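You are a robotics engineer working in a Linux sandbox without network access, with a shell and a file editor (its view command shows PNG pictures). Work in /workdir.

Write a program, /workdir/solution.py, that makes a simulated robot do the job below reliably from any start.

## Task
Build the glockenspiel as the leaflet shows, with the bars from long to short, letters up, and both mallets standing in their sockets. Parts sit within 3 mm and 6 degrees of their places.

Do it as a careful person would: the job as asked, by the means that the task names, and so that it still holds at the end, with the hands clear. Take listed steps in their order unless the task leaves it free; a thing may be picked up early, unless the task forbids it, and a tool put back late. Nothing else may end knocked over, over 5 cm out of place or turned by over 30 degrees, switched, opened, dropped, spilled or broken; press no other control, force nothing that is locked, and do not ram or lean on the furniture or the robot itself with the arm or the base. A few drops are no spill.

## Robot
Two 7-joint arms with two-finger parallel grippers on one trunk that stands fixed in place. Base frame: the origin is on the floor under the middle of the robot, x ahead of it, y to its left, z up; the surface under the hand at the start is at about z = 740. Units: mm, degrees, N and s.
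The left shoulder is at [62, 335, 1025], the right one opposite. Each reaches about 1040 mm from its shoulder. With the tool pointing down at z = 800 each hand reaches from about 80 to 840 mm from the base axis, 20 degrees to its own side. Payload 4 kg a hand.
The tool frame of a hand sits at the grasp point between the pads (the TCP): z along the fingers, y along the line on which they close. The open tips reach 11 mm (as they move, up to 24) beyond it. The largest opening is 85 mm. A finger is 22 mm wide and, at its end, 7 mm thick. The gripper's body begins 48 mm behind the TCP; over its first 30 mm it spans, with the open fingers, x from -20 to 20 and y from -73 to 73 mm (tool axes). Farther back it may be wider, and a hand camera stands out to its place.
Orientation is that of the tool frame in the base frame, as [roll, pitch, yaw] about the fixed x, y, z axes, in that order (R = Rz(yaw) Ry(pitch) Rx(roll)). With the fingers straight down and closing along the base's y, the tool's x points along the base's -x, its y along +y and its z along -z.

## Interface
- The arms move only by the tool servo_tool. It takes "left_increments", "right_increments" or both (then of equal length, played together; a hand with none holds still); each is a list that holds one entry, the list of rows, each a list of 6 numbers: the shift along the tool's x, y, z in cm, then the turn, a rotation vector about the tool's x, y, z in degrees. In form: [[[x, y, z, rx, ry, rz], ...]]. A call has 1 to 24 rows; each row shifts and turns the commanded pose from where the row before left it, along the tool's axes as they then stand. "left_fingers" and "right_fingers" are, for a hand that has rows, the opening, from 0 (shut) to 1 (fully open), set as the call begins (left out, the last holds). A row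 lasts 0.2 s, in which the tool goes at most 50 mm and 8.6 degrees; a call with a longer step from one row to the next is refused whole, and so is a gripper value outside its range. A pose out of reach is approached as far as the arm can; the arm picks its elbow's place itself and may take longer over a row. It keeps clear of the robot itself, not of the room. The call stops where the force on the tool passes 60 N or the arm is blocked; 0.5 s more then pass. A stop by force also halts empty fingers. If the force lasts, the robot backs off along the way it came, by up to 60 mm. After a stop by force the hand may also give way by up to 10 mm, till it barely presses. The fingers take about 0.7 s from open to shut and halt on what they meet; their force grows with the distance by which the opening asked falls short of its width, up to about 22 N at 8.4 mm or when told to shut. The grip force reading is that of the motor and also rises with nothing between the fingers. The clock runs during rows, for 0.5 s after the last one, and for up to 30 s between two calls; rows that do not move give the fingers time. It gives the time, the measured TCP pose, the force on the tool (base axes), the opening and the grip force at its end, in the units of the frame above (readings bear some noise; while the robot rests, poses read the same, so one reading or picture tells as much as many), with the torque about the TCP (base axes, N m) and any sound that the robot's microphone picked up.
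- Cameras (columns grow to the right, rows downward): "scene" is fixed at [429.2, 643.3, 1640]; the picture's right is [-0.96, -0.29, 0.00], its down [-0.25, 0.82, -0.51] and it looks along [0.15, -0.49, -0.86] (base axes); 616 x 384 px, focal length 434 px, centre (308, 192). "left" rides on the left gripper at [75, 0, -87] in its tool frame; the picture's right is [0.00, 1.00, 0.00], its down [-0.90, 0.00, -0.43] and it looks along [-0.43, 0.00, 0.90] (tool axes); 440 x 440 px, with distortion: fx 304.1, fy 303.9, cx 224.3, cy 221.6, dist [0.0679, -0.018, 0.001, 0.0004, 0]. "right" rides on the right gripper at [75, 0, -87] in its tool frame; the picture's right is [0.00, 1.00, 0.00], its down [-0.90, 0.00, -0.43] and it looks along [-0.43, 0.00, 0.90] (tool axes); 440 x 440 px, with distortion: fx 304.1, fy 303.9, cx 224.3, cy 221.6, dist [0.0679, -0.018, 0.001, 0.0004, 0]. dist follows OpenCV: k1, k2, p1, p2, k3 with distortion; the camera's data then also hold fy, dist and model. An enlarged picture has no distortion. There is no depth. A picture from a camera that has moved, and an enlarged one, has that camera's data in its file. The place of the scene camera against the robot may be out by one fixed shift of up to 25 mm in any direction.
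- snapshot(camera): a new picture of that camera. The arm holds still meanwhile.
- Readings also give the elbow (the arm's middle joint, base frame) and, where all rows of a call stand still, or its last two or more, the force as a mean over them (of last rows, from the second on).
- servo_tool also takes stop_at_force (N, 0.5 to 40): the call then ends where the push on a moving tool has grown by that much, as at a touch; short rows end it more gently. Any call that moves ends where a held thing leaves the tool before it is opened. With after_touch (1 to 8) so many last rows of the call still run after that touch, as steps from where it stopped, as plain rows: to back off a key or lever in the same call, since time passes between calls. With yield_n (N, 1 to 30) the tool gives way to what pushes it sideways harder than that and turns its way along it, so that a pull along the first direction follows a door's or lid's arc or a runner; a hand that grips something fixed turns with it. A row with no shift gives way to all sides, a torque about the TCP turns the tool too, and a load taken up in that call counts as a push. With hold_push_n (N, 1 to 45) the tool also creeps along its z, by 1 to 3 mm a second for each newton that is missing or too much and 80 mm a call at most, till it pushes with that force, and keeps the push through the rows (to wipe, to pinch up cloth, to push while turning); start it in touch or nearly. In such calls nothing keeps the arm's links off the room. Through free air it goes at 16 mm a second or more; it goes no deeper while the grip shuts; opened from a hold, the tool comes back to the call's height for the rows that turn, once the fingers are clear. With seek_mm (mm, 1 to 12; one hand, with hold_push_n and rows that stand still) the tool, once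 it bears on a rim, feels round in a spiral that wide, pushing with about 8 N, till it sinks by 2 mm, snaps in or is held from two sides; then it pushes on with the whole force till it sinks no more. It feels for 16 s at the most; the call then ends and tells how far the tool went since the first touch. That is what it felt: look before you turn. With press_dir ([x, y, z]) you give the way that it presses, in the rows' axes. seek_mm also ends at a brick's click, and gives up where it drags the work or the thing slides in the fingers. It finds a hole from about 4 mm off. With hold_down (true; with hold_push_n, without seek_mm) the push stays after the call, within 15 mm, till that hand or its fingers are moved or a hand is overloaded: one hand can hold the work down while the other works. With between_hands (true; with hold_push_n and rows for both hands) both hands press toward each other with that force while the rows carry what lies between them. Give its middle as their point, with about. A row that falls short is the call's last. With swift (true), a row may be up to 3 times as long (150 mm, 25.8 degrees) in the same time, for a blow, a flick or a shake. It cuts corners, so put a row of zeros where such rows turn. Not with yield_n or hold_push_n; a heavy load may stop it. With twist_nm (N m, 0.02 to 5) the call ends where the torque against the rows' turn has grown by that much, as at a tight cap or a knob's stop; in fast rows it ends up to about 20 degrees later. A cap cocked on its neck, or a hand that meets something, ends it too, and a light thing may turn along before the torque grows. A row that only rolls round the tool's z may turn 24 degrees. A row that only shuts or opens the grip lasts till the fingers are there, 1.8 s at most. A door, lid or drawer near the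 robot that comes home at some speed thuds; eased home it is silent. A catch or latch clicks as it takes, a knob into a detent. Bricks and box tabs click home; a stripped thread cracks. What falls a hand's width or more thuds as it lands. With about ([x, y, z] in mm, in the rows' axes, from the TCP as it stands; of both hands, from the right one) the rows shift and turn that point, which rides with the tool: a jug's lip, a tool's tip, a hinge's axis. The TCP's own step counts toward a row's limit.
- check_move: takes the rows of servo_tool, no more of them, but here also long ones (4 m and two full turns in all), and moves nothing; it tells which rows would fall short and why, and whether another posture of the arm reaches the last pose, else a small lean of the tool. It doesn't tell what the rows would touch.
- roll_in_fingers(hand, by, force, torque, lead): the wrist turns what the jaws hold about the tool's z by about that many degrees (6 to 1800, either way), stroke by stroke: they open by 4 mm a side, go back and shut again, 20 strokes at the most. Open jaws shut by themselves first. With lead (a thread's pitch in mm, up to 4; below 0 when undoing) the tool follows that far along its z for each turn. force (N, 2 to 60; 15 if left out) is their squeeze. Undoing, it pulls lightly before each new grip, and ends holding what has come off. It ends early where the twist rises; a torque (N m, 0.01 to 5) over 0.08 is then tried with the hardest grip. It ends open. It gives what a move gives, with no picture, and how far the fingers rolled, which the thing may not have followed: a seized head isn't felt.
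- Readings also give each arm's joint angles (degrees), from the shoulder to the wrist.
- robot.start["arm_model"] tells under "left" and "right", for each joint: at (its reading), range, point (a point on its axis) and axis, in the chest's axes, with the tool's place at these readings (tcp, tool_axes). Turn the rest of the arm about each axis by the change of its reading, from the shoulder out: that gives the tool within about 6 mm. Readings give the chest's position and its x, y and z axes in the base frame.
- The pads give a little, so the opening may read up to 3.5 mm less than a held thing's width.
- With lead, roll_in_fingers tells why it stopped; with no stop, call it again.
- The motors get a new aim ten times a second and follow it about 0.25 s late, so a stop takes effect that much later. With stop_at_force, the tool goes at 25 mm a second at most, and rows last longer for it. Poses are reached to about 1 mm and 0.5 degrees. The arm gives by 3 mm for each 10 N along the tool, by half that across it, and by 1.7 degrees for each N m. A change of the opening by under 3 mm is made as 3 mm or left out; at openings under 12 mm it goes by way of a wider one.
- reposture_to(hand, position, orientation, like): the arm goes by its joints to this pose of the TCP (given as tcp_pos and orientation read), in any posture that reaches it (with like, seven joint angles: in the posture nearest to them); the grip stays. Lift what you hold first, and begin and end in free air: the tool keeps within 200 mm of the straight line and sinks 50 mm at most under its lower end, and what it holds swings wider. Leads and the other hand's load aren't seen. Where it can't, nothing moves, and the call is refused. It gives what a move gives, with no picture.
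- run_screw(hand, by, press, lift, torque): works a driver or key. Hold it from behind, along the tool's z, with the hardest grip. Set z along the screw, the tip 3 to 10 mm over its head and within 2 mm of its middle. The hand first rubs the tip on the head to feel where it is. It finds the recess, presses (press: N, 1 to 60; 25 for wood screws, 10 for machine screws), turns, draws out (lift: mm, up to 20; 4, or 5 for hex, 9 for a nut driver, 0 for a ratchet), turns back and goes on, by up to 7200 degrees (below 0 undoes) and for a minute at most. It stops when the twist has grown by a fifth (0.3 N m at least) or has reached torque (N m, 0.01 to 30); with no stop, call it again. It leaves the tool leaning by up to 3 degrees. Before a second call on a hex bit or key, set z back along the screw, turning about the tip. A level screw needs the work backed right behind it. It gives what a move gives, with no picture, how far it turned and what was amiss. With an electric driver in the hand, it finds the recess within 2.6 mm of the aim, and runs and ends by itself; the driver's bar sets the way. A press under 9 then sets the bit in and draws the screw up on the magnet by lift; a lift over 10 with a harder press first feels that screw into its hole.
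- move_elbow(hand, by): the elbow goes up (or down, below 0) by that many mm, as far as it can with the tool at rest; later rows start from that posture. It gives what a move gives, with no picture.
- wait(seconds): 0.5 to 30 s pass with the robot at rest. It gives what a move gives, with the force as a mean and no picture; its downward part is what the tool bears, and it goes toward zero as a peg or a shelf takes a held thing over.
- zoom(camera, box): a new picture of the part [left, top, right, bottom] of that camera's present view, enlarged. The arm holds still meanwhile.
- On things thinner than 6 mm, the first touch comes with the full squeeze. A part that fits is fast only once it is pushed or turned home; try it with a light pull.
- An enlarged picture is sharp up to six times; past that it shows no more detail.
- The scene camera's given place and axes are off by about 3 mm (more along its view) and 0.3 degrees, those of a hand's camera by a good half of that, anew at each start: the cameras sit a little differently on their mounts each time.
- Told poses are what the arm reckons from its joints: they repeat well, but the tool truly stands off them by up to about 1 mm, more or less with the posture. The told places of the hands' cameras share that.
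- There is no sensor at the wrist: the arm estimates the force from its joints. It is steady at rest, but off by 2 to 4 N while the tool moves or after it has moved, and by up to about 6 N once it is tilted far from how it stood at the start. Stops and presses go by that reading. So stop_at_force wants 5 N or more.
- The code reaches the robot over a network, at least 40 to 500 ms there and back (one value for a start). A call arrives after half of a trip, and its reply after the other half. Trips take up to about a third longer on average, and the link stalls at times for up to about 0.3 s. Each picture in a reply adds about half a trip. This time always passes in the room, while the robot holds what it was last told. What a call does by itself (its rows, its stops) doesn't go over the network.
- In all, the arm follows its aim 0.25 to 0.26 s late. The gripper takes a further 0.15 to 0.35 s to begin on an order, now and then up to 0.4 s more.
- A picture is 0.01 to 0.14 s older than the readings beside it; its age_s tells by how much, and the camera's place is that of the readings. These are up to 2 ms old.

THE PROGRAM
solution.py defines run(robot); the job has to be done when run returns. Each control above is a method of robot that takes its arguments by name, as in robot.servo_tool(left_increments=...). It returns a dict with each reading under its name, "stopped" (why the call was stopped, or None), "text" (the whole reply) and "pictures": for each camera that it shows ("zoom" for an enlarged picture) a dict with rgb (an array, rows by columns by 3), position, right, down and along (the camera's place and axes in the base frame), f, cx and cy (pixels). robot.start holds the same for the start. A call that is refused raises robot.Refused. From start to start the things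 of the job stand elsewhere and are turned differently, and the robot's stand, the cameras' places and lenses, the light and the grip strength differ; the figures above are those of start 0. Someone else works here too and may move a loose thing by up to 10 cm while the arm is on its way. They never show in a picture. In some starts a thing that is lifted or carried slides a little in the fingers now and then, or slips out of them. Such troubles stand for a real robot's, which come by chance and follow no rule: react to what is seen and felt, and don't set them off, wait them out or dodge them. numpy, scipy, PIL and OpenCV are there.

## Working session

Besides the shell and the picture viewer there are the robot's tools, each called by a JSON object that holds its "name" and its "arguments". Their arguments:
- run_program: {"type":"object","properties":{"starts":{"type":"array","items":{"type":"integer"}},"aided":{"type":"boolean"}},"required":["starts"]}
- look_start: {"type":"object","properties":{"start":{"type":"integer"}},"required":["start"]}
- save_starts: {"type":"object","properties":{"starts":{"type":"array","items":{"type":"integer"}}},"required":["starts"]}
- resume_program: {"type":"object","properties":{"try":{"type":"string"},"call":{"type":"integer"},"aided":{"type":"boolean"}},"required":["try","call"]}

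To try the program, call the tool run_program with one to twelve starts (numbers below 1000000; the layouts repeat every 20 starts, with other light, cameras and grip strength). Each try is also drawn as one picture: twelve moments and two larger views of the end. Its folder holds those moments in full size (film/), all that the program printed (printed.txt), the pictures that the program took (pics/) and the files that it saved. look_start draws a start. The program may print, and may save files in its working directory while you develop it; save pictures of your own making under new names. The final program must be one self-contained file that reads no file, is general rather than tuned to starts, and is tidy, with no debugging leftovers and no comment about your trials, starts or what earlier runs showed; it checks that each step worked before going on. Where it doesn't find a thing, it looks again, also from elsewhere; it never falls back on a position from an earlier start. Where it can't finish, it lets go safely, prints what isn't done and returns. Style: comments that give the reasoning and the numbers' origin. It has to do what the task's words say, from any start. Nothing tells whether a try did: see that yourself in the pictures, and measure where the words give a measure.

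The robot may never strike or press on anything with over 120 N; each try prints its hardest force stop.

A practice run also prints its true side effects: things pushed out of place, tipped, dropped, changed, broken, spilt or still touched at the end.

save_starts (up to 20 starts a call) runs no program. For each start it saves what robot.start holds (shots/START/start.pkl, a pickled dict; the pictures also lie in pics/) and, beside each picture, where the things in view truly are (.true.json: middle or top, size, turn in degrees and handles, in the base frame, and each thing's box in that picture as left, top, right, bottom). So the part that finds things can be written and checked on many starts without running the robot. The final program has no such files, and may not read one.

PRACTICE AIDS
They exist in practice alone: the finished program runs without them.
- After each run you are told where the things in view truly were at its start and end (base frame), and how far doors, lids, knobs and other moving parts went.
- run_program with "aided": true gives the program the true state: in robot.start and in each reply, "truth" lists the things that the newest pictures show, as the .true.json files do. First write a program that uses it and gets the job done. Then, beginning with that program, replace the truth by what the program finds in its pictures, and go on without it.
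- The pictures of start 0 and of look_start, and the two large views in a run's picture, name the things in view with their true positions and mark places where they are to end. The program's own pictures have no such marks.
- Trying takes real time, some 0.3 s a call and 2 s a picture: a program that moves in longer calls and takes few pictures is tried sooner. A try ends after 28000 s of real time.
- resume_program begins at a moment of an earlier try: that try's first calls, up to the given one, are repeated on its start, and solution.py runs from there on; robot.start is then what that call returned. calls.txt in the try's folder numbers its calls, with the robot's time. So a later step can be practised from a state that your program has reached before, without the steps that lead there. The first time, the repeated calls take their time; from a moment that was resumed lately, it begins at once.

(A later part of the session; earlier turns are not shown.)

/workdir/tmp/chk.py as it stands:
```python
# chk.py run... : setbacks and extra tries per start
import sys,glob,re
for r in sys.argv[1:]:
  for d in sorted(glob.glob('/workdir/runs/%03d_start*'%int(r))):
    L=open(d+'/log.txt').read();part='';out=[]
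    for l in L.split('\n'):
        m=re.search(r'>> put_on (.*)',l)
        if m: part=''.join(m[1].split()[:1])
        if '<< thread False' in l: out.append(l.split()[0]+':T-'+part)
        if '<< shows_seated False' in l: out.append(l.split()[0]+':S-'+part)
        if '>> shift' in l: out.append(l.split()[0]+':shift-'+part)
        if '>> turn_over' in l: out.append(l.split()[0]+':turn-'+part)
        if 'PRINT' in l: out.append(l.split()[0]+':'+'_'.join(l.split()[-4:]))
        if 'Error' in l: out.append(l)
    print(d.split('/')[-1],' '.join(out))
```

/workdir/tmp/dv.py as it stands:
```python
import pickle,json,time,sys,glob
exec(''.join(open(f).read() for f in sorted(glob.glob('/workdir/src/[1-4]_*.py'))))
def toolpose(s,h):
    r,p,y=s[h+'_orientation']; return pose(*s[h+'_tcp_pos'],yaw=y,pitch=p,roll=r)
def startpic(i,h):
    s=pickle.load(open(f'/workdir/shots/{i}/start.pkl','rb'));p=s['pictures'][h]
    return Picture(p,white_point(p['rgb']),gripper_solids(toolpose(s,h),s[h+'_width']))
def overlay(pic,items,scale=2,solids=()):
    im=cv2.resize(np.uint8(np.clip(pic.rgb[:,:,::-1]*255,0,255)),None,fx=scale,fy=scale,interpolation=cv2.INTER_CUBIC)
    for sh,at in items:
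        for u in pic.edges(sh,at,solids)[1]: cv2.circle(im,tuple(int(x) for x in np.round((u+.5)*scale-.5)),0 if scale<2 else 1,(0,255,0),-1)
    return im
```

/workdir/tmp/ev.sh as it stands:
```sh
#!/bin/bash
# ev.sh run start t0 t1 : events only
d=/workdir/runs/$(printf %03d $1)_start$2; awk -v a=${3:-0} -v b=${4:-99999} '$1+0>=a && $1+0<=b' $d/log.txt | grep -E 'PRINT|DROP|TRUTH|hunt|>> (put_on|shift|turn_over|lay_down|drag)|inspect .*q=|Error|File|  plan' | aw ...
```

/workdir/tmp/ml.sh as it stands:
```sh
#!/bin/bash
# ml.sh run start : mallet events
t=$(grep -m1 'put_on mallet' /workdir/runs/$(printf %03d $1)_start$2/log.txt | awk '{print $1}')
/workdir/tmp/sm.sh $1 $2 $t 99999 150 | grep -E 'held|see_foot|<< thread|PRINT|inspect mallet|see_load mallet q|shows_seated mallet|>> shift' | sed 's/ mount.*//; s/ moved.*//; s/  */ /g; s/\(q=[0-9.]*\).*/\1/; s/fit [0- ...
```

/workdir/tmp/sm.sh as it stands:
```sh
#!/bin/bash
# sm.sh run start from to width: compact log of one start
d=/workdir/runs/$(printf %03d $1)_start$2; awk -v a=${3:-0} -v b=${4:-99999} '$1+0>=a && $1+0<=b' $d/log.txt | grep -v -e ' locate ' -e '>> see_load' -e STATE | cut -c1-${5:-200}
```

{"name": "run_program", "arguments": {"starts": [44,45,46,47,48,49,50,51,52,53]}}

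```text
start 44: the program ran to its end; ended at 1057 s after 478 calls; force stops 0; side effects: none; picture: runs/034_start44/film.png
truly, at the start (base frame, mm): glockenspiel frame middle [607.0, -65.0, 763.0], turned 4.0 degrees; pin rail middle [647.0, -274.0, 768.0], turned 5.0 degrees; pin rail middle [606.0, -359.0, 768.0], turned -7.0 degrees; long red chime bar middle [670.0, 265.0, 756.0], turned -92.0 degrees; long orange chime bar middle [506.0, 271.0, 756.0], turned -92.0 degrees; long yellow chime bar middle [537.0, -247.0, 756.0], turned -97.0 degrees; long green chime bar middle [503.0, 171.0, 756.0], turned -92.0 degrees; teal chime bar middle [674.0, 365.0, 756.0], turned -92.0 degrees; blue chime bar middle [510.0, 371.0, 756.0], turned -92.0 degrees; purple chime bar middle [667.0, 165.0, 756.0], turned -92.0 degrees; short red chime bar middle [505.0, 221.0, 756.0], turned -92.0 degrees; short orange chime bar middle [672.0, 315.0, 756.0], turned -92.0 degrees; short yellow chime bar middle [508.0, 321.0, 756.0], turned -92.0 degrees; short green chime bar middle [669.0, 215.0, 756.0], turned -92.0 degrees; wooden mallet middle [598.0, -411.0, 757.0], turned -97.0 degrees; wooden mallet middle [592.0, -455.0, 757.0], turned -97.0 degrees
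truly, at the end (base frame, mm): glockenspiel frame middle [608.0, -66.0, 763.0], turned 4.0 degrees; pin rail middle [607.0, -59.0, 784.0], turned 0.0 degrees; pin rail middle [611.0, -117.0, 784.0], turned 7.0 degrees; long red chime bar middle [486.0, -96.0, 786.0], turned 4.0 degrees; long orange chime bar middle [511.0, -95.0, 786.0], turned 4.0 degrees; long yellow chime bar middle [536.0, -93.0, 786.0], turned 3.0 degrees; long green chime bar middle [560.0, -91.0, 786.0], turned 4.0 degrees; teal chime bar middle [584.0, -90.0, 786.0], turned 3.0 degrees; blue chime bar middle [609.0, -89.0, 786.0], turned 4.0 degrees; purple chime bar middle [633.0, -87.0, 786.0], turned 4.0 degrees; short red chime bar middle [658.0, -85.0, 786.0], turned 3.0 degrees; short orange chime bar middle [683.0, -84.0, 786.0], turned 3.0 degrees; short yellow chime bar middle [707.0, -82.0, 786.0], turned 4.0 degrees; wooden mallet middle [733.0, 0.0, 834.0], turned -105.0 degrees; wooden mallet middle [690.0, -5.0, 834.0], turned -120.0 degrees; rail and mallet board middle [607.0, -356.0, 748.0], turned -97.0 degrees
the 100 mm purple bar slipped out of the fingers
the fingers missed the 100 mm purple bar
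the fingers missed the 100 mm purple bar
the fingers missed the 100 mm purple bar
something is in the way of the fingers at the 100 mm purple bar
The glockenspiel is built.

start 45: the program ran to its end; ended at 760 s after 361 calls; force stops 0; side effects: none; picture: runs/034_start45/film.png
truly, at the start (base frame, mm): glockenspiel frame middle [503.0, 58.0, 763.0], turned 55.0 degrees; pin rail middle [501.0, -211.0, 768.0], turned -2.0 degrees; pin rail middle [499.0, -261.0, 768.0], turned -2.0 degrees; long red chime bar middle [588.0, 372.0, 756.0], turned -91.0 degrees; long orange chime bar middle [424.0, 376.0, 756.0], turned -91.0 degrees; long yellow chime bar middle [422.0, -154.0, 756.0], turned -92.0 degrees; long green chime bar middle [422.0, 276.0, 756.0], turned -91.0 degrees; teal chime bar middle [590.0, 472.0, 756.0], turned -91.0 degrees; blue chime bar middle [426.0, 476.0, 756.0], turned -91.0 degrees; purple chime bar middle [586.0, 272.0, 756.0], turned -91.0 degrees; short red chime bar middle [423.0, 326.0, 756.0], turned -91.0 degrees; short orange chime bar middle [589.0, 422.0, 756.0], turned -91.0 degrees; short yellow chime bar middle [425.0, 426.0, 756.0], turned -91.0 degrees; short green chime bar middle [587.0, 322.0, 756.0], turned -91.0 degrees; wooden mallet middle [494.0, -313.0, 757.0], turned -93.0 degrees; wooden mallet middle [492.0, -358.0, 757.0], turned -93.0 degrees
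truly, at the end (base frame, mm): glockenspiel frame middle [503.0, 57.0, 763.0], turned 54.0 degrees; pin rail middle [545.0, 27.0, 784.0], turned 57.0 degrees; pin rail middle [498.0, 61.0, 784.0], turned 51.0 degrees; long red chime bar middle [450.0, -56.0, 786.0], turned 55.0 degrees; long orange chime bar middle [464.0, -36.0, 786.0], turned 54.0 degrees; long yellow chime bar middle [479.0, -16.0, 786.0], turned 55.0 degrees; long green chime bar middle [493.0, 5.0, 786.0], turned 55.0 degrees; teal chime bar middle [507.0, 24.0, 786.0], turned 54.0 degrees; blue chime bar middle [522.0, 44.0, 786.0], turned 54.0 degrees; purple chime bar middle [536.0, 64.0, 786.0], turned 54.0 degrees; short red chime bar middle [550.0, 83.0, 786.0], turned 54.0 degrees; short orange chime bar middle [564.0, 103.0, 786.0], turned 55.0 degrees; short yellow chime bar middle [580.0, 123.0, 786.0], turned 55.0 degrees; short green chime bar middle [593.0, 143.0, 786.0], turned 55.0 degrees; wooden mallet middle [534.0, 195.0, 834.0], turned 36.0 degrees; wooden mallet middle [509.0, 157.0, 834.0], turned 36.0 degrees
truly, parts that move: closet door slides from 0 (shut) to 880 (open) mm: 880 at the start, 880 to 880 on the way, 880 at the end
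The glockenspiel is built.

start 46: the program ran to its end; ended at 691 s after 365 calls; force stops 0; side effects: none; picture: runs/034_start46/film.png
truly, at the start (base frame, mm): glockenspiel frame middle [494.0, 103.0, 763.0], turned 14.0 degrees; pin rail middle [507.0, -204.0, 768.0], turned -3.0 degrees; pin rail middle [504.0, -254.0, 768.0], turned -3.0 degrees; long red chime bar middle [574.0, 370.0, 756.0], turned -89.0 degrees; long orange chime bar middle [410.0, 367.0, 756.0], turned -89.0 degrees; long yellow chime bar middle [428.0, -147.0, 756.0], turned -93.0 degrees; long green chime bar middle [412.0, 267.0, 756.0], turned -89.0 degrees; teal chime bar middle [573.0, 470.0, 756.0], turned -89.0 degrees; blue chime bar middle [409.0, 467.0, 756.0], turned -89.0 degrees; purple chime bar middle [575.0, 270.0, 756.0], turned -89.0 degrees; short red chime bar middle [411.0, 317.0, 756.0], turned -89.0 degrees; short orange chime bar middle [573.0, 420.0, 756.0], turned -89.0 degrees; short yellow chime bar middle [409.0, 417.0, 756.0], turned -89.0 degrees; short green chime bar middle [575.0, 320.0, 756.0], turned -89.0 degrees; wooden mallet middle [498.0, -306.0, 757.0], turned -93.0 degrees; wooden mallet middle [495.0, -351.0, 757.0], turned -93.0 degrees
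truly, at the end (base frame, mm): glockenspiel frame middle [495.0, 104.0, 763.0], turned 13.0 degrees; pin rail middle [507.0, 54.0, 784.0], turned 17.0 degrees; pin rail middle [494.0, 110.0, 784.0], turned 10.0 degrees; long red chime bar middle [381.0, 53.0, 786.0], turned 13.0 degrees; long orange chime bar middle [405.0, 59.0, 786.0], turned 13.0 degrees; long yellow chime bar middle [429.0, 65.0, 786.0], turned 14.0 degrees; long green chime bar middle [454.0, 70.0, 786.0], turned 13.0 degrees; teal chime bar middle [477.0, 76.0, 786.0], turned 14.0 degrees; blue chime bar middle [500.0, 82.0, 786.0], turned 13.0 degrees; purple chime bar middle [525.0, 88.0, 786.0], turned 13.0 degrees; short red chime bar middle [548.0, 93.0, 786.0], turned 14.0 degrees; short orange chime bar middle [572.0, 99.0, 786.0], turned 13.0 degrees; short yellow chime bar middle [596.0, 104.0, 786.0], turned 13.0 degrees; short green chime bar middle [620.0, 110.0, 786.0], turned 13.0 degrees; wooden mallet middle [563.0, 178.0, 834.0], turned -95.0 degrees; closet door middle [377.0, -666.0, 1056.0], slid to 880.0 (shut 0.0, open 880.0)
truly, parts that move: closet door slides from 0 (shut) to 880 (open) mm: 880 at the start, 880 to 880 on the way, 880 at the end
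The glockenspiel is built.

start 47: the program ran to its end; ended at 611 s after 362 calls; force stops 0; side effects: none; picture: runs/034_start47/film.png
truly, at the start (base frame, mm): glockenspiel frame middle [504.0, -47.0, 763.0], turned -36.0 degrees; pin rail middle [468.0, -329.0, 768.0], turned -7.0 degrees; pin rail middle [498.0, -373.0, 768.0], turned -8.0 degrees; long red chime bar middle [598.0, 271.0, 756.0], turned -90.0 degrees; long orange chime bar middle [434.0, 271.0, 756.0], turned -90.0 degrees; long yellow chime bar middle [430.0, -260.0, 756.0], turned -98.0 degrees; long green chime bar middle [434.0, 171.0, 756.0], turned -90.0 degrees; teal chime bar middle [598.0, 371.0, 756.0], turned -90.0 degrees; blue chime bar middle [434.0, 371.0, 756.0], turned -90.0 degrees; purple chime bar middle [598.0, 171.0, 756.0], turned -90.0 degrees; short red chime bar middle [434.0, 221.0, 756.0], turned -90.0 degrees; short orange chime bar middle [598.0, 321.0, 756.0], turned -90.0 degrees; short yellow chime bar middle [434.0, 321.0, 756.0], turned -90.0 degrees; short green chime bar middle [598.0, 221.0, 756.0], turned -90.0 degrees; wooden mallet middle [488.0, -424.0, 757.0], turned -98.0 degrees; wooden mallet middle [482.0, -469.0, 757.0], turned -98.0 degrees
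truly, at the end (base frame, mm): glockenspiel frame middle [505.0, -48.0, 763.0], turned -36.0 degrees; pin rail middle [509.0, -43.0, 784.0], turned 141.0 degrees; pin rail middle [475.0, -90.0, 784.0], turned 147.0 degrees; long red chime bar middle [392.0, 5.0, 786.0], turned -36.0 degrees; long orange chime bar middle [412.0, -10.0, 786.0], turned -36.0 degrees; long yellow chime bar middle [433.0, -23.0, 786.0], turned -36.0 degrees; long green chime bar middle [452.0, -37.0, 786.0], turned -35.0 degrees; teal chime bar middle [472.0, -52.0, 786.0], turned -36.0 degrees; blue chime bar middle [492.0, -66.0, 786.0], turned -36.0 degrees; purple chime bar middle [511.0, -81.0, 786.0], turned -36.0 degrees; short red chime bar middle [531.0, -96.0, 786.0], turned -36.0 degrees; short orange chime bar middle [551.0, -110.0, 786.0], turned -37.0 degrees; short yellow chime bar middle [571.0, -124.0, 786.0], turned -37.0 degrees; short green chime bar middle [591.0, -139.0, 786.0], turned -36.0 degrees; wooden mallet middle [645.0, -81.0, 834.0], turned 20.0 degrees; wooden mallet middle [606.0, -53.0, 834.0], turned 20.0 degrees
The glockenspiel is built.

start 48: the program ran to its end; ended at 739 s after 371 calls; force stops 0; side effects: none; picture: runs/034_start48/film.png
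truly, at the start (base frame, mm): glockenspiel frame middle [457.0, 106.0, 763.0], turned 77.0 degrees; pin rail middle [535.0, -162.0, 768.0], turned -1.0 degrees; pin rail middle [534.0, -212.0, 768.0], turned -1.0 degrees; long red chime bar middle [587.0, 419.0, 756.0], turned -90.0 degrees; long orange chime bar middle [423.0, 419.0, 756.0], turned -90.0 degrees; long yellow chime bar middle [454.0, -107.0, 756.0], turned -91.0 degrees; long green chime bar middle [423.0, 319.0, 756.0], turned -90.0 degrees; teal chime bar middle [587.0, 519.0, 756.0], turned -90.0 degrees; blue chime bar middle [423.0, 519.0, 756.0], turned -90.0 degrees; purple chime bar middle [587.0, 319.0, 756.0], turned -90.0 degrees; short red chime bar middle [423.0, 369.0, 756.0], turned -90.0 degrees; short orange chime bar middle [587.0, 469.0, 756.0], turned -90.0 degrees; short yellow chime bar middle [423.0, 469.0, 756.0], turned -90.0 degrees; short green chime bar middle [587.0, 369.0, 756.0], turned -90.0 degrees; wooden mallet middle [529.0, -264.0, 757.0], turned -91.0 degrees; wooden mallet middle [528.0, -309.0, 757.0], turned -91.0 degrees
truly, at the end (base frame, mm): glockenspiel frame middle [458.0, 105.0, 763.0], turned 77.0 degrees; pin rail middle [452.0, 107.0, 784.0], turned 74.0 degrees; pin rail middle [508.0, 94.0, 784.0], turned 80.0 degrees; long red chime bar middle [453.0, -19.0, 786.0], turned 76.0 degrees; long orange chime bar middle [457.0, 4.0, 786.0], turned 77.0 degrees; long yellow chime bar middle [463.0, 29.0, 786.0], turned 77.0 degrees; long green chime bar middle [469.0, 53.0, 786.0], turned 77.0 degrees; teal chime bar middle [474.0, 76.0, 786.0], turned 77.0 degrees; blue chime bar middle [480.0, 100.0, 786.0], turned 77.0 degrees; purple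 chime bar middle [486.0, 124.0, 786.0], turned 77.0 degrees; short red chime bar middle [492.0, 148.0, 786.0], turned 77.0 degrees; short orange chime bar middle [497.0, 172.0, 786.0], turned 77.0 degrees; short yellow chime bar middle [503.0, 195.0, 786.0], turned 77.0 degrees; short green chime bar middle [508.0, 219.0, 786.0], turned 77.0 degrees; wooden mallet middle [426.0, 200.0, 834.0], turned 43.0 degrees; wooden mallet middle [435.0, 244.0, 834.0], turned 43.0 degrees
The glockenspiel is built.

start 49: the program ran to its end; ended at 801 s after 468 calls; force stops 0; side effects: none; picture: runs/034_start49/film.png
truly, at the start (base frame, mm): glockenspiel frame middle [394.0, -106.0, 763.0], turned 179.0 degrees; pin rail middle [401.0, -317.0, 768.0], turned 3.0 degrees; pin rail middle [403.0, -367.0, 768.0], turned 3.0 degrees; long red chime bar middle [500.0, 264.0, 756.0], turned -89.0 degrees; long orange chime bar middle [336.0, 259.0, 756.0], turned -89.0 degrees; long yellow chime bar middle [317.0, -268.0, 756.0], turned -87.0 degrees; long green chime bar middle [338.0, 160.0, 756.0], turned -89.0 degrees; teal chime bar middle [497.0, 364.0, 756.0], turned -89.0 degrees; blue chime bar middle [333.0, 359.0, 756.0], turned -89.0 degrees; purple chime bar middle [502.0, 164.0, 756.0], turned -89.0 degrees; short red chime bar middle [337.0, 209.0, 756.0], turned -89.0 degrees; short orange chime bar middle [498.0, 314.0, 756.0], turned -89.0 degrees; short yellow chime bar middle [334.0, 309.0, 756.0], turned -89.0 degrees; short green chime bar middle [501.0, 214.0, 756.0], turned -89.0 degrees; wooden mallet middle [403.0, -420.0, 757.0], turned -87.0 degrees; wooden mallet middle [405.0, -465.0, 757.0], turned -87.0 degrees
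truly, at the end (base frame, mm): glockenspiel frame middle [394.0, -107.0, 763.0], turned 178.0 degrees; pin rail middle [394.0, -114.0, 784.0], turned -5.0 degrees; pin rail middle [396.0, -56.0, 784.0], turned 2.0 degrees; long red chime bar middle [518.0, -89.0, 786.0], turned 178.0 degrees; long orange chime bar middle [493.0, -88.0, 786.0], turned 178.0 degrees; long yellow chime bar middle [469.0, -87.0, 786.0], turned 178.0 degrees; long green chime bar middle [444.0, -87.0, 786.0], turned 178.0 degrees; teal chime bar middle [420.0, -86.0, 786.0], turned 178.0 degrees; blue chime bar middle [395.0, -85.0, 786.0], turned 178.0 degrees; purple chime bar middle [371.0, -85.0, 786.0], turned 179.0 degrees; short red chime bar middle [346.0, -84.0, 786.0], turned 178.0 degrees; short orange chime bar middle [322.0, -83.0, 786.0], turned 179.0 degrees; short yellow chime bar middle [297.0, -82.0, 786.0], turned 179.0 degrees; short green chime bar middle [273.0, -82.0, 786.0], turned 178.0 degrees; wooden mallet middle [264.0, -157.0, 834.0], turned 36.0 degrees; wooden mallet middle [305.0, -153.0, 834.0], turned 25.0 degrees
The glockenspiel is built.

start 50: the program ran to its end; ended at 727 s after 369 calls; force stops 0; side effects: none; picture: runs/034_start50/film.png
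truly, at the start (base frame, mm): glockenspiel frame middle [499.0, -63.0, 763.0], turned 96.0 degrees; pin rail middle [428.0, -324.0, 768.0], turned 1.0 degrees; pin rail middle [429.0, -374.0, 768.0], turned 1.0 degrees; long red chime bar middle [545.0, 261.0, 756.0], turned -88.0 degrees; long orange chime bar middle [381.0, 256.0, 756.0], turned -88.0 degrees; long yellow chime bar middle [345.0, -273.0, 756.0], turned -89.0 degrees; long green chime bar middle [384.0, 156.0, 756.0], turned -88.0 degrees; teal chime bar middle [541.0, 361.0, 756.0], turned -88.0 degrees; blue chime bar middle [378.0, 356.0, 756.0], turned -88.0 degrees; purple chime bar middle [548.0, 161.0, 756.0], turned -88.0 degrees; short red chime bar middle [382.0, 206.0, 756.0], turned -88.0 degrees; short orange chime bar middle [543.0, 311.0, 756.0], turned -88.0 degrees; short yellow chime bar middle [379.0, 306.0, 756.0], turned -88.0 degrees; short green chime bar middle [546.0, 211.0, 756.0], turned -88.0 degrees; wooden mallet middle [427.0, -426.0, 757.0], turned -89.0 degrees; wooden mallet middle [428.0, -471.0, 757.0], turned -89.0 degrees
truly, at the end (base frame, mm): glockenspiel frame middle [499.0, -63.0, 763.0], turned 96.0 degrees; pin rail middle [551.0, -57.0, 784.0], turned 99.0 degrees; pin rail middle [493.0, -63.0, 784.0], turned 93.0 degrees; long red chime bar middle [536.0, -182.0, 786.0], turned 96.0 degrees; long orange chime bar middle [533.0, -158.0, 786.0], turned 96.0 degrees; long yellow chime bar middle [530.0, -134.0, 786.0], turned 96.0 degrees; long green chime bar middle [528.0, -109.0, 786.0], turned 96.0 degrees; teal chime bar middle [525.0, -85.0, 786.0], turned 96.0 degrees; blue chime bar middle [522.0, -60.0, 786.0], turned 96.0 degrees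; purple chime bar middle [520.0, -36.0, 786.0], turned 96.0 degrees; short red chime bar middle [516.0, -11.0, 786.0], turned 96.0 degrees; short orange chime bar middle [515.0, 13.0, 786.0], turned 96.0 degrees; short yellow chime bar middle [511.0, 37.0, 786.0], turned 96.0 degrees; short green chime bar middle [508.0, 62.0, 786.0], turned 96.0 degrees; wooden mallet middle [429.0, 62.0, 834.0], turned 47.0 degrees; wooden mallet middle [434.0, 17.0, 834.0], turned 33.0 degrees
The glockenspiel is built.

start 51: the program ran to its end; ended at 655 s after 384 calls; force stops 0; side effects: none; picture: runs/034_start51/film.png
truly, at the start (base frame, mm): glockenspiel frame middle [437.0, 47.0, 763.0], turned 120.0 degrees; pin rail middle [484.0, -219.0, 768.0], turned 176.0 degrees; pin rail middle [436.0, -273.0, 768.0], turned 0.0 degrees; long red chime bar middle [537.0, 368.0, 756.0], turned -93.0 degrees; long orange chime bar middle [373.0, 376.0, 756.0], turned -93.0 degrees; long yellow chime bar middle [355.0, -169.0, 756.0], turned -90.0 degrees; long green chime bar middle [368.0, 276.0, 756.0], turned -93.0 degrees; teal chime bar middle [542.0, 468.0, 756.0], turned -93.0 degrees; blue chime bar middle [378.0, 476.0, 756.0], turned -93.0 degrees; purple chime bar middle [532.0, 268.0, 756.0], turned -93.0 degrees; short red chime bar middle [371.0, 326.0, 756.0], turned -93.0 degrees; short orange chime bar middle [539.0, 418.0, 756.0], turned -93.0 degrees; short yellow chime bar middle [376.0, 426.0, 756.0], turned -93.0 degrees; short green chime bar middle [534.0, 318.0, 756.0], turned -93.0 degrees; wooden mallet middle [433.0, -325.0, 757.0], turned -90.0 degrees; wooden mallet middle [433.0, -370.0, 757.0], turned -90.0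 degrees
truly, at the end (base frame, mm): glockenspiel frame middle [437.0, 48.0, 763.0], turned 120.0 degrees; pin rail middle [432.0, 45.0, 784.0], turned 117.0 degrees; pin rail middle [482.0, 74.0, 784.0], turned 123.0 degrees; long red chime bar middle [518.0, -47.0, 786.0], turned 120.0 degrees; long orange chime bar middle [506.0, -26.0, 786.0], turned 120.0 degrees; long yellow chime bar middle [494.0, -4.0, 786.0], turned 120.0 degrees; long green chime bar middle [481.0, 18.0, 786.0], turned 121.0 degrees; teal chime bar middle [469.0, 38.0, 786.0], turned 120.0 degrees; blue chime bar middle [457.0, 59.0, 786.0], turned 120.0 degrees; purple chime bar middle [444.0, 81.0, 786.0], turned 120.0 degrees; short red chime bar middle [433.0, 101.0, 786.0], turned 120.0 degrees; short orange chime bar middle [420.0, 123.0, 786.0], turned 120.0 degrees; short yellow chime bar middle [408.0, 144.0, 786.0], turned 120.0 degrees; short green chime bar middle [396.0, 166.0, 786.0], turned 121.0 degrees; wooden mallet middle [347.0, 96.0, 834.0], turned 57.0 degrees; wooden mallet middle [326.0, 132.0, 834.0], turned 57.0 degrees
truly, parts that move: closet door slides from 0 (shut) to 880 (open) mm: 880 at the start, 880 to 880 on the way, 880 at the end
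the 130 mm red bar slipped out of the fingers
The glockenspiel is built.

start 52: the program ran to its end; ended at 591 s after 350 calls; force stops 0; side effects: none; picture: runs/034_start52/film.png
truly, at the start (base frame, mm): glockenspiel frame middle [501.0, -58.0, 763.0], turned -2.0 degrees; pin rail middle [515.0, -313.0, 768.0], turned 3.0 degrees; pin rail middle [518.0, -363.0, 768.0], turned 3.0 degrees; long red chime bar middle [570.0, 260.0, 756.0], turned -93.0 degrees; long orange chime bar middle [407.0, 268.0, 756.0], turned -93.0 degrees; long yellow chime bar middle [431.0, -265.0, 756.0], turned -87.0 degrees; long green chime bar middle [401.0, 168.0, 756.0], turned -93.0 degrees; teal chime bar middle [575.0, 360.0, 756.0], turned -93.0 degrees; blue chime bar middle [412.0, 368.0, 756.0], turned -93.0 degrees; purple chime bar middle [565.0, 160.0, 756.0], turned -93.0 degrees; short red chime bar middle [404.0, 218.0, 756.0], turned -93.0 degrees; short orange chime bar middle [573.0, 310.0, 756.0], turned -93.0 degrees; short yellow chime bar middle [409.0, 318.0, 756.0], turned -93.0 degrees; short green chime bar middle [568.0, 210.0, 756.0], turned -93.0 degrees; wooden mallet middle [519.0, -416.0, 757.0], turned -87.0 degrees; wooden mallet middle [521.0, -460.0, 757.0], turned -87.0 degrees
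truly, at the end (base frame, mm): glockenspiel frame middle [500.0, -58.0, 763.0], turned -2.0 degrees; pin rail middle [498.0, -110.0, 784.0], turned 1.0 degrees; pin rail middle [500.0, -52.0, 784.0], turned -5.0 degrees; long red chime bar middle [377.0, -77.0, 786.0], turned -2.0 degrees; long orange chime bar middle [401.0, -78.0, 786.0], turned -2.0 degrees; long yellow chime bar middle [426.0, -78.0, 786.0], turned -2.0 degrees; long green chime bar middle [450.0, -79.0, 786.0], turned -2.0 degrees; teal chime bar middle [475.0, -80.0, 786.0], turned -2.0 degrees; blue chime bar middle [499.0, -81.0, 786.0], turned -2.0 degrees; purple chime bar middle [524.0, -82.0, 786.0], turned -3.0 degrees; short red chime bar middle [549.0, -83.0, 786.0], turned -3.0 degrees; short orange chime bar middle [572.0, -84.0, 786.0], turned -2.0 degrees; short yellow chime bar middle [598.0, -84.0, 786.0], turned -3.0 degrees; wooden mallet middle [632.0, -9.0, 834.0], turned 24.0 degrees; wooden mallet middle [588.0, -8.0, 834.0], turned 24.0 degrees; rail and mallet board middle [518.0, -361.0, 748.0], turned -87.0 degrees
The glockenspiel is built.

start 53: the program ran to its end; ended at 804 s after 392 calls; force stops 0; side effects: none; picture: runs/034_start53/film.png
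truly, at the start (base frame, mm): glockenspiel frame middle [374.0, -63.0, 763.0], turned -121.0 degrees; pin rail middle [383.0, -325.0, 768.0], turned 0.0 degrees; pin rail middle [383.0, -375.0, 768.0], turned 0.0 degrees; long red chime bar middle [476.0, 269.0, 756.0], turned -87.0 degrees; long orange chime bar middle [312.0, 259.0, 756.0], turned -87.0 degrees; long yellow chime bar middle [301.0, -273.0, 756.0], turned -90.0 degrees; long green chime bar middle [318.0, 159.0, 756.0], turned -87.0 degrees; teal chime bar middle [470.0, 368.0, 756.0], turned -87.0 degrees; blue chime bar middle [306.0, 359.0, 756.0], turned -87.0 degrees; purple chime bar middle [482.0, 169.0, 756.0], turned -87.0 degrees; short red chime bar middle [315.0, 209.0, 756.0], turned -87.0 degrees; short orange chime bar middle [473.0, 319.0, 756.0], turned -87.0 degrees; short yellow chime bar middle [309.0, 309.0, 756.0], turned -87.0 degrees; short green chime bar middle [479.0, 219.0, 756.0], turned -87.0 degrees; wooden mallet middle [381.0, -428.0, 757.0], turned -90.0 degrees; wooden mallet middle [381.0, -473.0, 757.0], turned -90.0 degrees
truly, at the end (base frame, mm): glockenspiel frame middle [373.0, -62.0, 763.0], turned -121.0 degrees; pin rail middle [379.0, -65.0, 784.0], turned 56.0 degrees; pin rail middle [329.0, -35.0, 784.0], turned 62.0 degrees; long red chime bar middle [417.0, 55.0, 786.0], turned -122.0 degrees; long orange chime bar middle [404.0, 33.0, 786.0], turned -121.0 degrees; long yellow chime bar middle [392.0, 13.0, 786.0], turned -121.0 degrees; long green chime bar middle [380.0, -8.0, 786.0], turned -121.0 degrees; teal chime bar middle [367.0, -30.0, 786.0], turned -121.0 degrees; blue chime bar middle [354.0, -51.0, 786.0], turned -122.0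 degrees; purple chime bar middle [341.0, -71.0, 786.0], turned -122.0 degrees; short red chime bar middle [328.0, -92.0, 786.0], turned -122.0 degrees; short orange chime bar middle [316.0, -113.0, 786.0], turned -121.0 degrees; short yellow chime bar middle [303.0, -134.0, 786.0], turned -121.0 degrees; short green chime bar middle [290.0, -155.0, 786.0], turned -121.0 degrees; wooden mallet middle [375.0, -162.0, 834.0], turned 10.0 degrees; wooden mallet middle [353.0, -200.0, 834.0], turned 10.0 degrees
The glockenspiel is built.
```

```bash
cd /workdir; python3 tmp/chk.py 34; t=$(grep -m1 'put_on 100' runs/034_start44/log.txt | awk '{print $1}'); t2=$(grep -m1 'put_on 95' runs/034_start44/log.txt | awk '{print $1}'); tmp/ev.sh 34 44 $t $t2 170
```

```text
034_start44 412:out_of_the_fingers 446:100_mm_purple_bar 459:shift-100 481:100_mm_purple_bar 516:shift-100 532:100_mm_purple_bar 545:shift-100 558:100_mm_purple_bar 592:shift-100 1052:The_glockenspiel_is_built.
034_start45 755:The_glockenspiel_is_built.
034_start46 685:The_glockenspiel_is_built.
034_start47 606:The_glockenspiel_is_built.
034_start48 733:The_glockenspiel_is_built.
034_start49 700:T-mallet 710:T-mallet 719:T-mallet 728:T-mallet 743:T-mallet 753:T-mallet 764:T-mallet 774:T-mallet 796:The_glockenspiel_is_built.
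034_start50 722:The_glockenspiel_is_built.
034_start51 168:out_of_the_fingers 650:The_glockenspiel_is_built.
034_start52 587:The_glockenspiel_is_built.
034_start53 799:The_glockenspiel_is_built.
 391 >> put_on 100 mm purple bar 
 391 plan left [2.4 0.0 21.1|180.0 10.0 0.0]
 399 fit 45 inspect 100 mm purple bar q=0.99 [665.7 165.6 753.7|0.0 -0.0 -2.0]
 412 PRINT the 100 mm purple bar slipped out of the fingers
 424 hunt [48, 49] 100 mm purple bar 1.00 [662.1 124.2 737.3|0.0 0.0 173.7] 1.00 [662.1 124.2 737.1|0.0 0.0 173.6]
 424 plan right [-4.8 0.0 23.4|180.0 -20.0 0.0]
 436 fit 50 inspect 100 mm purple bar q=1.00 [664.5 124.3 739.7|0.1 0.8 -6.0]
 446 PRINT the fingers missed the 100 mm purple bar
 459 hunt [52, 53] 100 mm purple bar 1.00 [665.1 125.0 740.3|0.0 0.0 174.3] 1.00 [665.2 124.9 740.3|0.0 0.0 174.1]
 459 >> shift 100 mm purple bar 
 459 plan left [0.0 0.0 21.1|180.0 0.0 0.0]
 472 fit 54 inspect 100 mm purple bar q=0.95 [662.4 124.0 739.8|0.3 -0.7 -6.3]
 481 PRINT the fingers missed the 100 mm purple bar
 493 hunt [56, 57] 100 mm purple bar 1.00 [662.1 125.5 736.1|0.0 0.0 173.5] 1.00 [662.2 125.4 737.0|0.0 0.0 173.4]
 493 >> drag 100 mm purple bar 
 493 plan left [0.0 0.0 28.1|180.0 0.0 0.0]
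 501 fit 58 inspect 100 mm purple bar q=0.98 [662.0 124.0 739.3|1.2 -0.2 -6.2]
 516 hunt [59, 60] 100 mm purple bar 1.00 [664.1 133.1 736.1|0.0 0.0 -1.8]
 516 >> shift 100 mm purple bar 
 516 plan left [0.0 0.0 21.1|180.0 0.0 0.0]
 523 fit 61 inspect 100 mm purple bar q=1.00 [663.7 131.8 739.1|0.6 -0.2 -2.0]
 532 PRINT the fingers missed the 100 mm purple bar
 545 hunt [63, 64] 100 mm purple bar 1.00 [664.0 133.1 736.1|0.0 0.0 -1.8]
 545 >> shift 100 mm purple bar 
 545 plan left [0.0 0.0 21.1|180.0 0.0 0.0]
 552 fit 65 inspect 100 mm purple bar q=1.00 [663.6 131.9 739.6|-0.1 -0.5 -1.9]
 558 PRINT something is in the way of the fingers at the 100 mm purple bar
 569 hunt [67, 68] 100 mm purple bar 1.00 [664.1 133.4 736.0|0.0 0.0 -1.7]
 569 >> drag 100 mm purple bar 
 569 plan left [0.0 0.0 28.1|180.0 0.0 0.0]
 577 fit 69 inspect 100 mm purple bar q=1.00 [663.7 131.7 739.0|1.0 0.0 -1.9]
 592 hunt [70, 71] 100 mm purple bar 0.99 [664.5 117.2 736.0|0.0 0.0 0.6]
 592 >> shift 100 mm purple bar 
 592 plan left [0.0 0.0 21.1|180.0 0.0 0.0]
 599 fit 72 inspect 100 mm purple bar q=0.98 [663.7 115.5 738.2|-0.6 0.2 0.5]
 610 >> lay_down left 
 620 plan left [2.4 0.0 21.1|180.0 10.0 0.0]
 622 fit 73 inspect 100 mm purple bar q=0.95 [670.5 167.2 753.9|0.0 -0.0 -1.4]
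 655 >> put_on 95 mm red bar 
 655 plan right [-2.4 0.0 21.1|180.0 -10.0 0.0]
```

```bash
cd /workdir && tmp/sm.sh 34 44 424 612 210 | grep -E 'servo|PRINT' | grep -vE ' move ' | sed 's/ q \[.*\] ey [-0-9]*//' | cut -c1-200; python3 tmp/ov.py 34/44 1 4 50 54 61 72; tmp/ml.sh 34 49
```

```text
  441 servo 209 follow r 6 [660.3 125.0 772.7|-179.7 -19.3 -6.4] lag [-0.09 -0.21 0.44 0.18 0.09 0.34] w 33.6 F [2.1, 1.1, 0.2]  
  443 servo 210 follow r 7 [660.4 125.2 771.2|-179.7 -19.4 -6.2] lag [2.91 -0.42 -7.51 0.25 0.19 0.15] w 33.6 F [2.0, 0.4, 0.3] stopped in row 7 (right hand): the force on t
  446 servo 212 grip r 1 [659.8 124.0 772.3|-179.7 -19.4 -6.2] lag [-0.30 0.66 0.19 0.20 0.15 0.12] w 0.0 F [1.3, 0.8, -1.0]  
  446 PRINT the fingers missed the 100 mm purple bar
  448 servo 213 grip r 1 [659.8 124.0 772.4|-179.7 -19.4 -6.2] lag [-0.27 0.66 0.10 0.20 0.15 0.12] w 9.9 F [1.3, 0.8, -0.9]  
  476 servo 224 follow l 6 [701.9 120.0 769.9|180.0 -0.9 -6.1] lag [0.09 -0.32 1.44 0.00 0.24 -0.17] w 34.4 F [-1.1, -0.5, 0.4]  
  478 servo 225 follow l 7 [702.1 120.1 768.8|-179.9 -0.8 -6.0] lag [0.26 -0.44 -7.45 0.10 0.14 -0.27] w 34.4 F [0.3, 1.0, 1.8] stopped in row 6 (left hand): the force on t
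  481 servo 227 grip l 1 [702.4 119.8 769.8|180.0 -0.9 -6.0] lag [0.48 -0.14 0.40 0.00 0.19 -0.23] w 0.0 F [1.3, 1.2, 0.5]  
  481 PRINT the fingers missed the 100 mm purple bar
  482 servo 228 grip l 1 [702.4 119.8 769.8|180.0 -0.9 -6.0] lag [0.48 -0.14 0.40 0.00 0.19 -0.23] w 9.9 F [1.2, 1.2, 0.5]  
  506 servo 238 follow l 19 [662.1 124.6 767.5|180.0 0.0 -6.1] lag [0.04 -0.62 -10.14 -0.00 0.00 -0.09] w 0.0 F [1.1, -0.1, 1.1] stopped in row 14 (left hand): the force on 
  509 servo 239 follow l 6 [664.8 141.6 767.7|180.0 -0.1 -6.0] lag [0.76 0.81 -3.20 -0.01 0.11 -0.18] w 0.0 F [-0.8, -2.2, 3.3]  
  527 servo 248 follow l 6 [663.5 131.6 770.0|-179.9 -0.1 -1.9] lag [-0.10 0.21 0.12 0.10 -0.08 -0.11] w 34.4 F [-0.2, -0.2, -0.5]  
  529 servo 249 follow l 7 [663.6 131.3 768.7|-179.8 -0.1 -1.9] lag [0.01 0.51 -8.58 0.20 -0.08 -0.11] w 34.4 F [-1.1, 0.7, 1.0] stopped in row 6 (left hand): the force on 
  532 servo 251 grip l 1 [663.4 132.1 769.8|-179.9 -0.2 -1.9] lag [-0.24 -0.43 0.34 0.08 0.01 -0.09] w 0.0 F [-0.3, 0.1, 0.4]  
  532 PRINT the fingers missed the 100 mm purple bar
  534 servo 252 grip l 1 [663.4 132.1 769.7|-179.9 -0.2 -1.9] lag [-0.24 -0.43 0.44 0.08 0.01 -0.09] w 9.9 F [-0.3, 0.1, 0.3]  
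  556 servo 262 follow l 6 [703.2 130.4 771.0|-179.9 -0.6 -2.1] lag [-0.12 0.10 -0.04 0.10 0.10 0.15] w 34.0 F [0.5, -0.2, -1.7]  
  558 servo 263 follow l 7 [703.1 130.4 770.9|-179.9 -0.5 -2.0] lag [-0.22 0.11 -9.94 0.10 -0.00 0.05] w 34.0 F [-0.6, -0.3, -0.2] stopped in row 5 (left hand): the force o
  558 PRINT something is in the way of the fingers at the 100 mm purple bar
  583 servo 273 follow l 19 [663.7 131.7 767.6|-179.9 0.0 -2.1] lag [0.02 -0.00 -10.56 0.10 0.00 0.18] w 0.0 F [-0.1, -0.5, 1.4] stopped in row 14 (left hand): the force on
  585 servo 274 follow l 6 [664.7 114.6 767.4|-179.8 -0.1 -2.1] lag [1.51 -0.94 -2.80 0.19 0.10 0.16] w 0.0 F [-0.8, 1.5, 3.9]  
  603 servo 283 follow l 6 [664.0 115.5 768.8|180.0 0.2 0.6] lag [0.21 -0.04 0.47 -0.00 0.02 -0.08] w 34.0 F [1.6, -0.9, 0.8]  
  606 servo 284 follow l 7 [664.0 115.3 762.9|180.0 0.0 0.6] lag [0.23 0.16 -3.63 -0.00 0.22 -0.08] w 34.0 F [-1.2, -0.7, 4.6]  
  609 servo 286 grip l 1 [663.7 115.6 764.2|180.0 0.1 0.6] lag [-0.08 -0.17 0.00 -0.00 0.12 -0.07] w 20.0 F [-0.3, -1.3, -0.9]  
inspect q=1.00
inspect q=1.00;see_load q=0.90;held [1.8 1.8 16.9|-180.0 25.4 0.0];see_load q=0.77;held [1.9 -0.1 16.6|-179.9 25.3 0.1];<< thread True;see_foot [-0.40 -0.30];shows_seated q=0.93
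inspect q=1.00
inspect q=1.00;see_load q=0.80;held [2.2 1.5 16.7|-180.0 25.2 0.0];see_load q=0.76;held [5.3 0.1 10.1|-179.9 26.5 0.2];<< thread False;see_foot [-0.55 -0.75];<< thread False;see_foot [0.05 -0.45];<< thread False;see_foot [-0.10 -0.60];<< thread False
;see_load q=0.79;held [5.8 0.4 9.9|-179.9 25.1 0.2];<< thread False;see_foot [-0.25 -0.15];<< thread False;see_foot [-0.55 -0.30];<< thread False;see_foot [-0.40 -0.30];<< thread False;see_load q=0.73;held [0.7 0.1 10.6|-179.9 15.8 0.2];<< thread Tru
e;see_foot [5.75 2.25];shows_seated q=0.84;PRINT The glockenspiel is built.;
```

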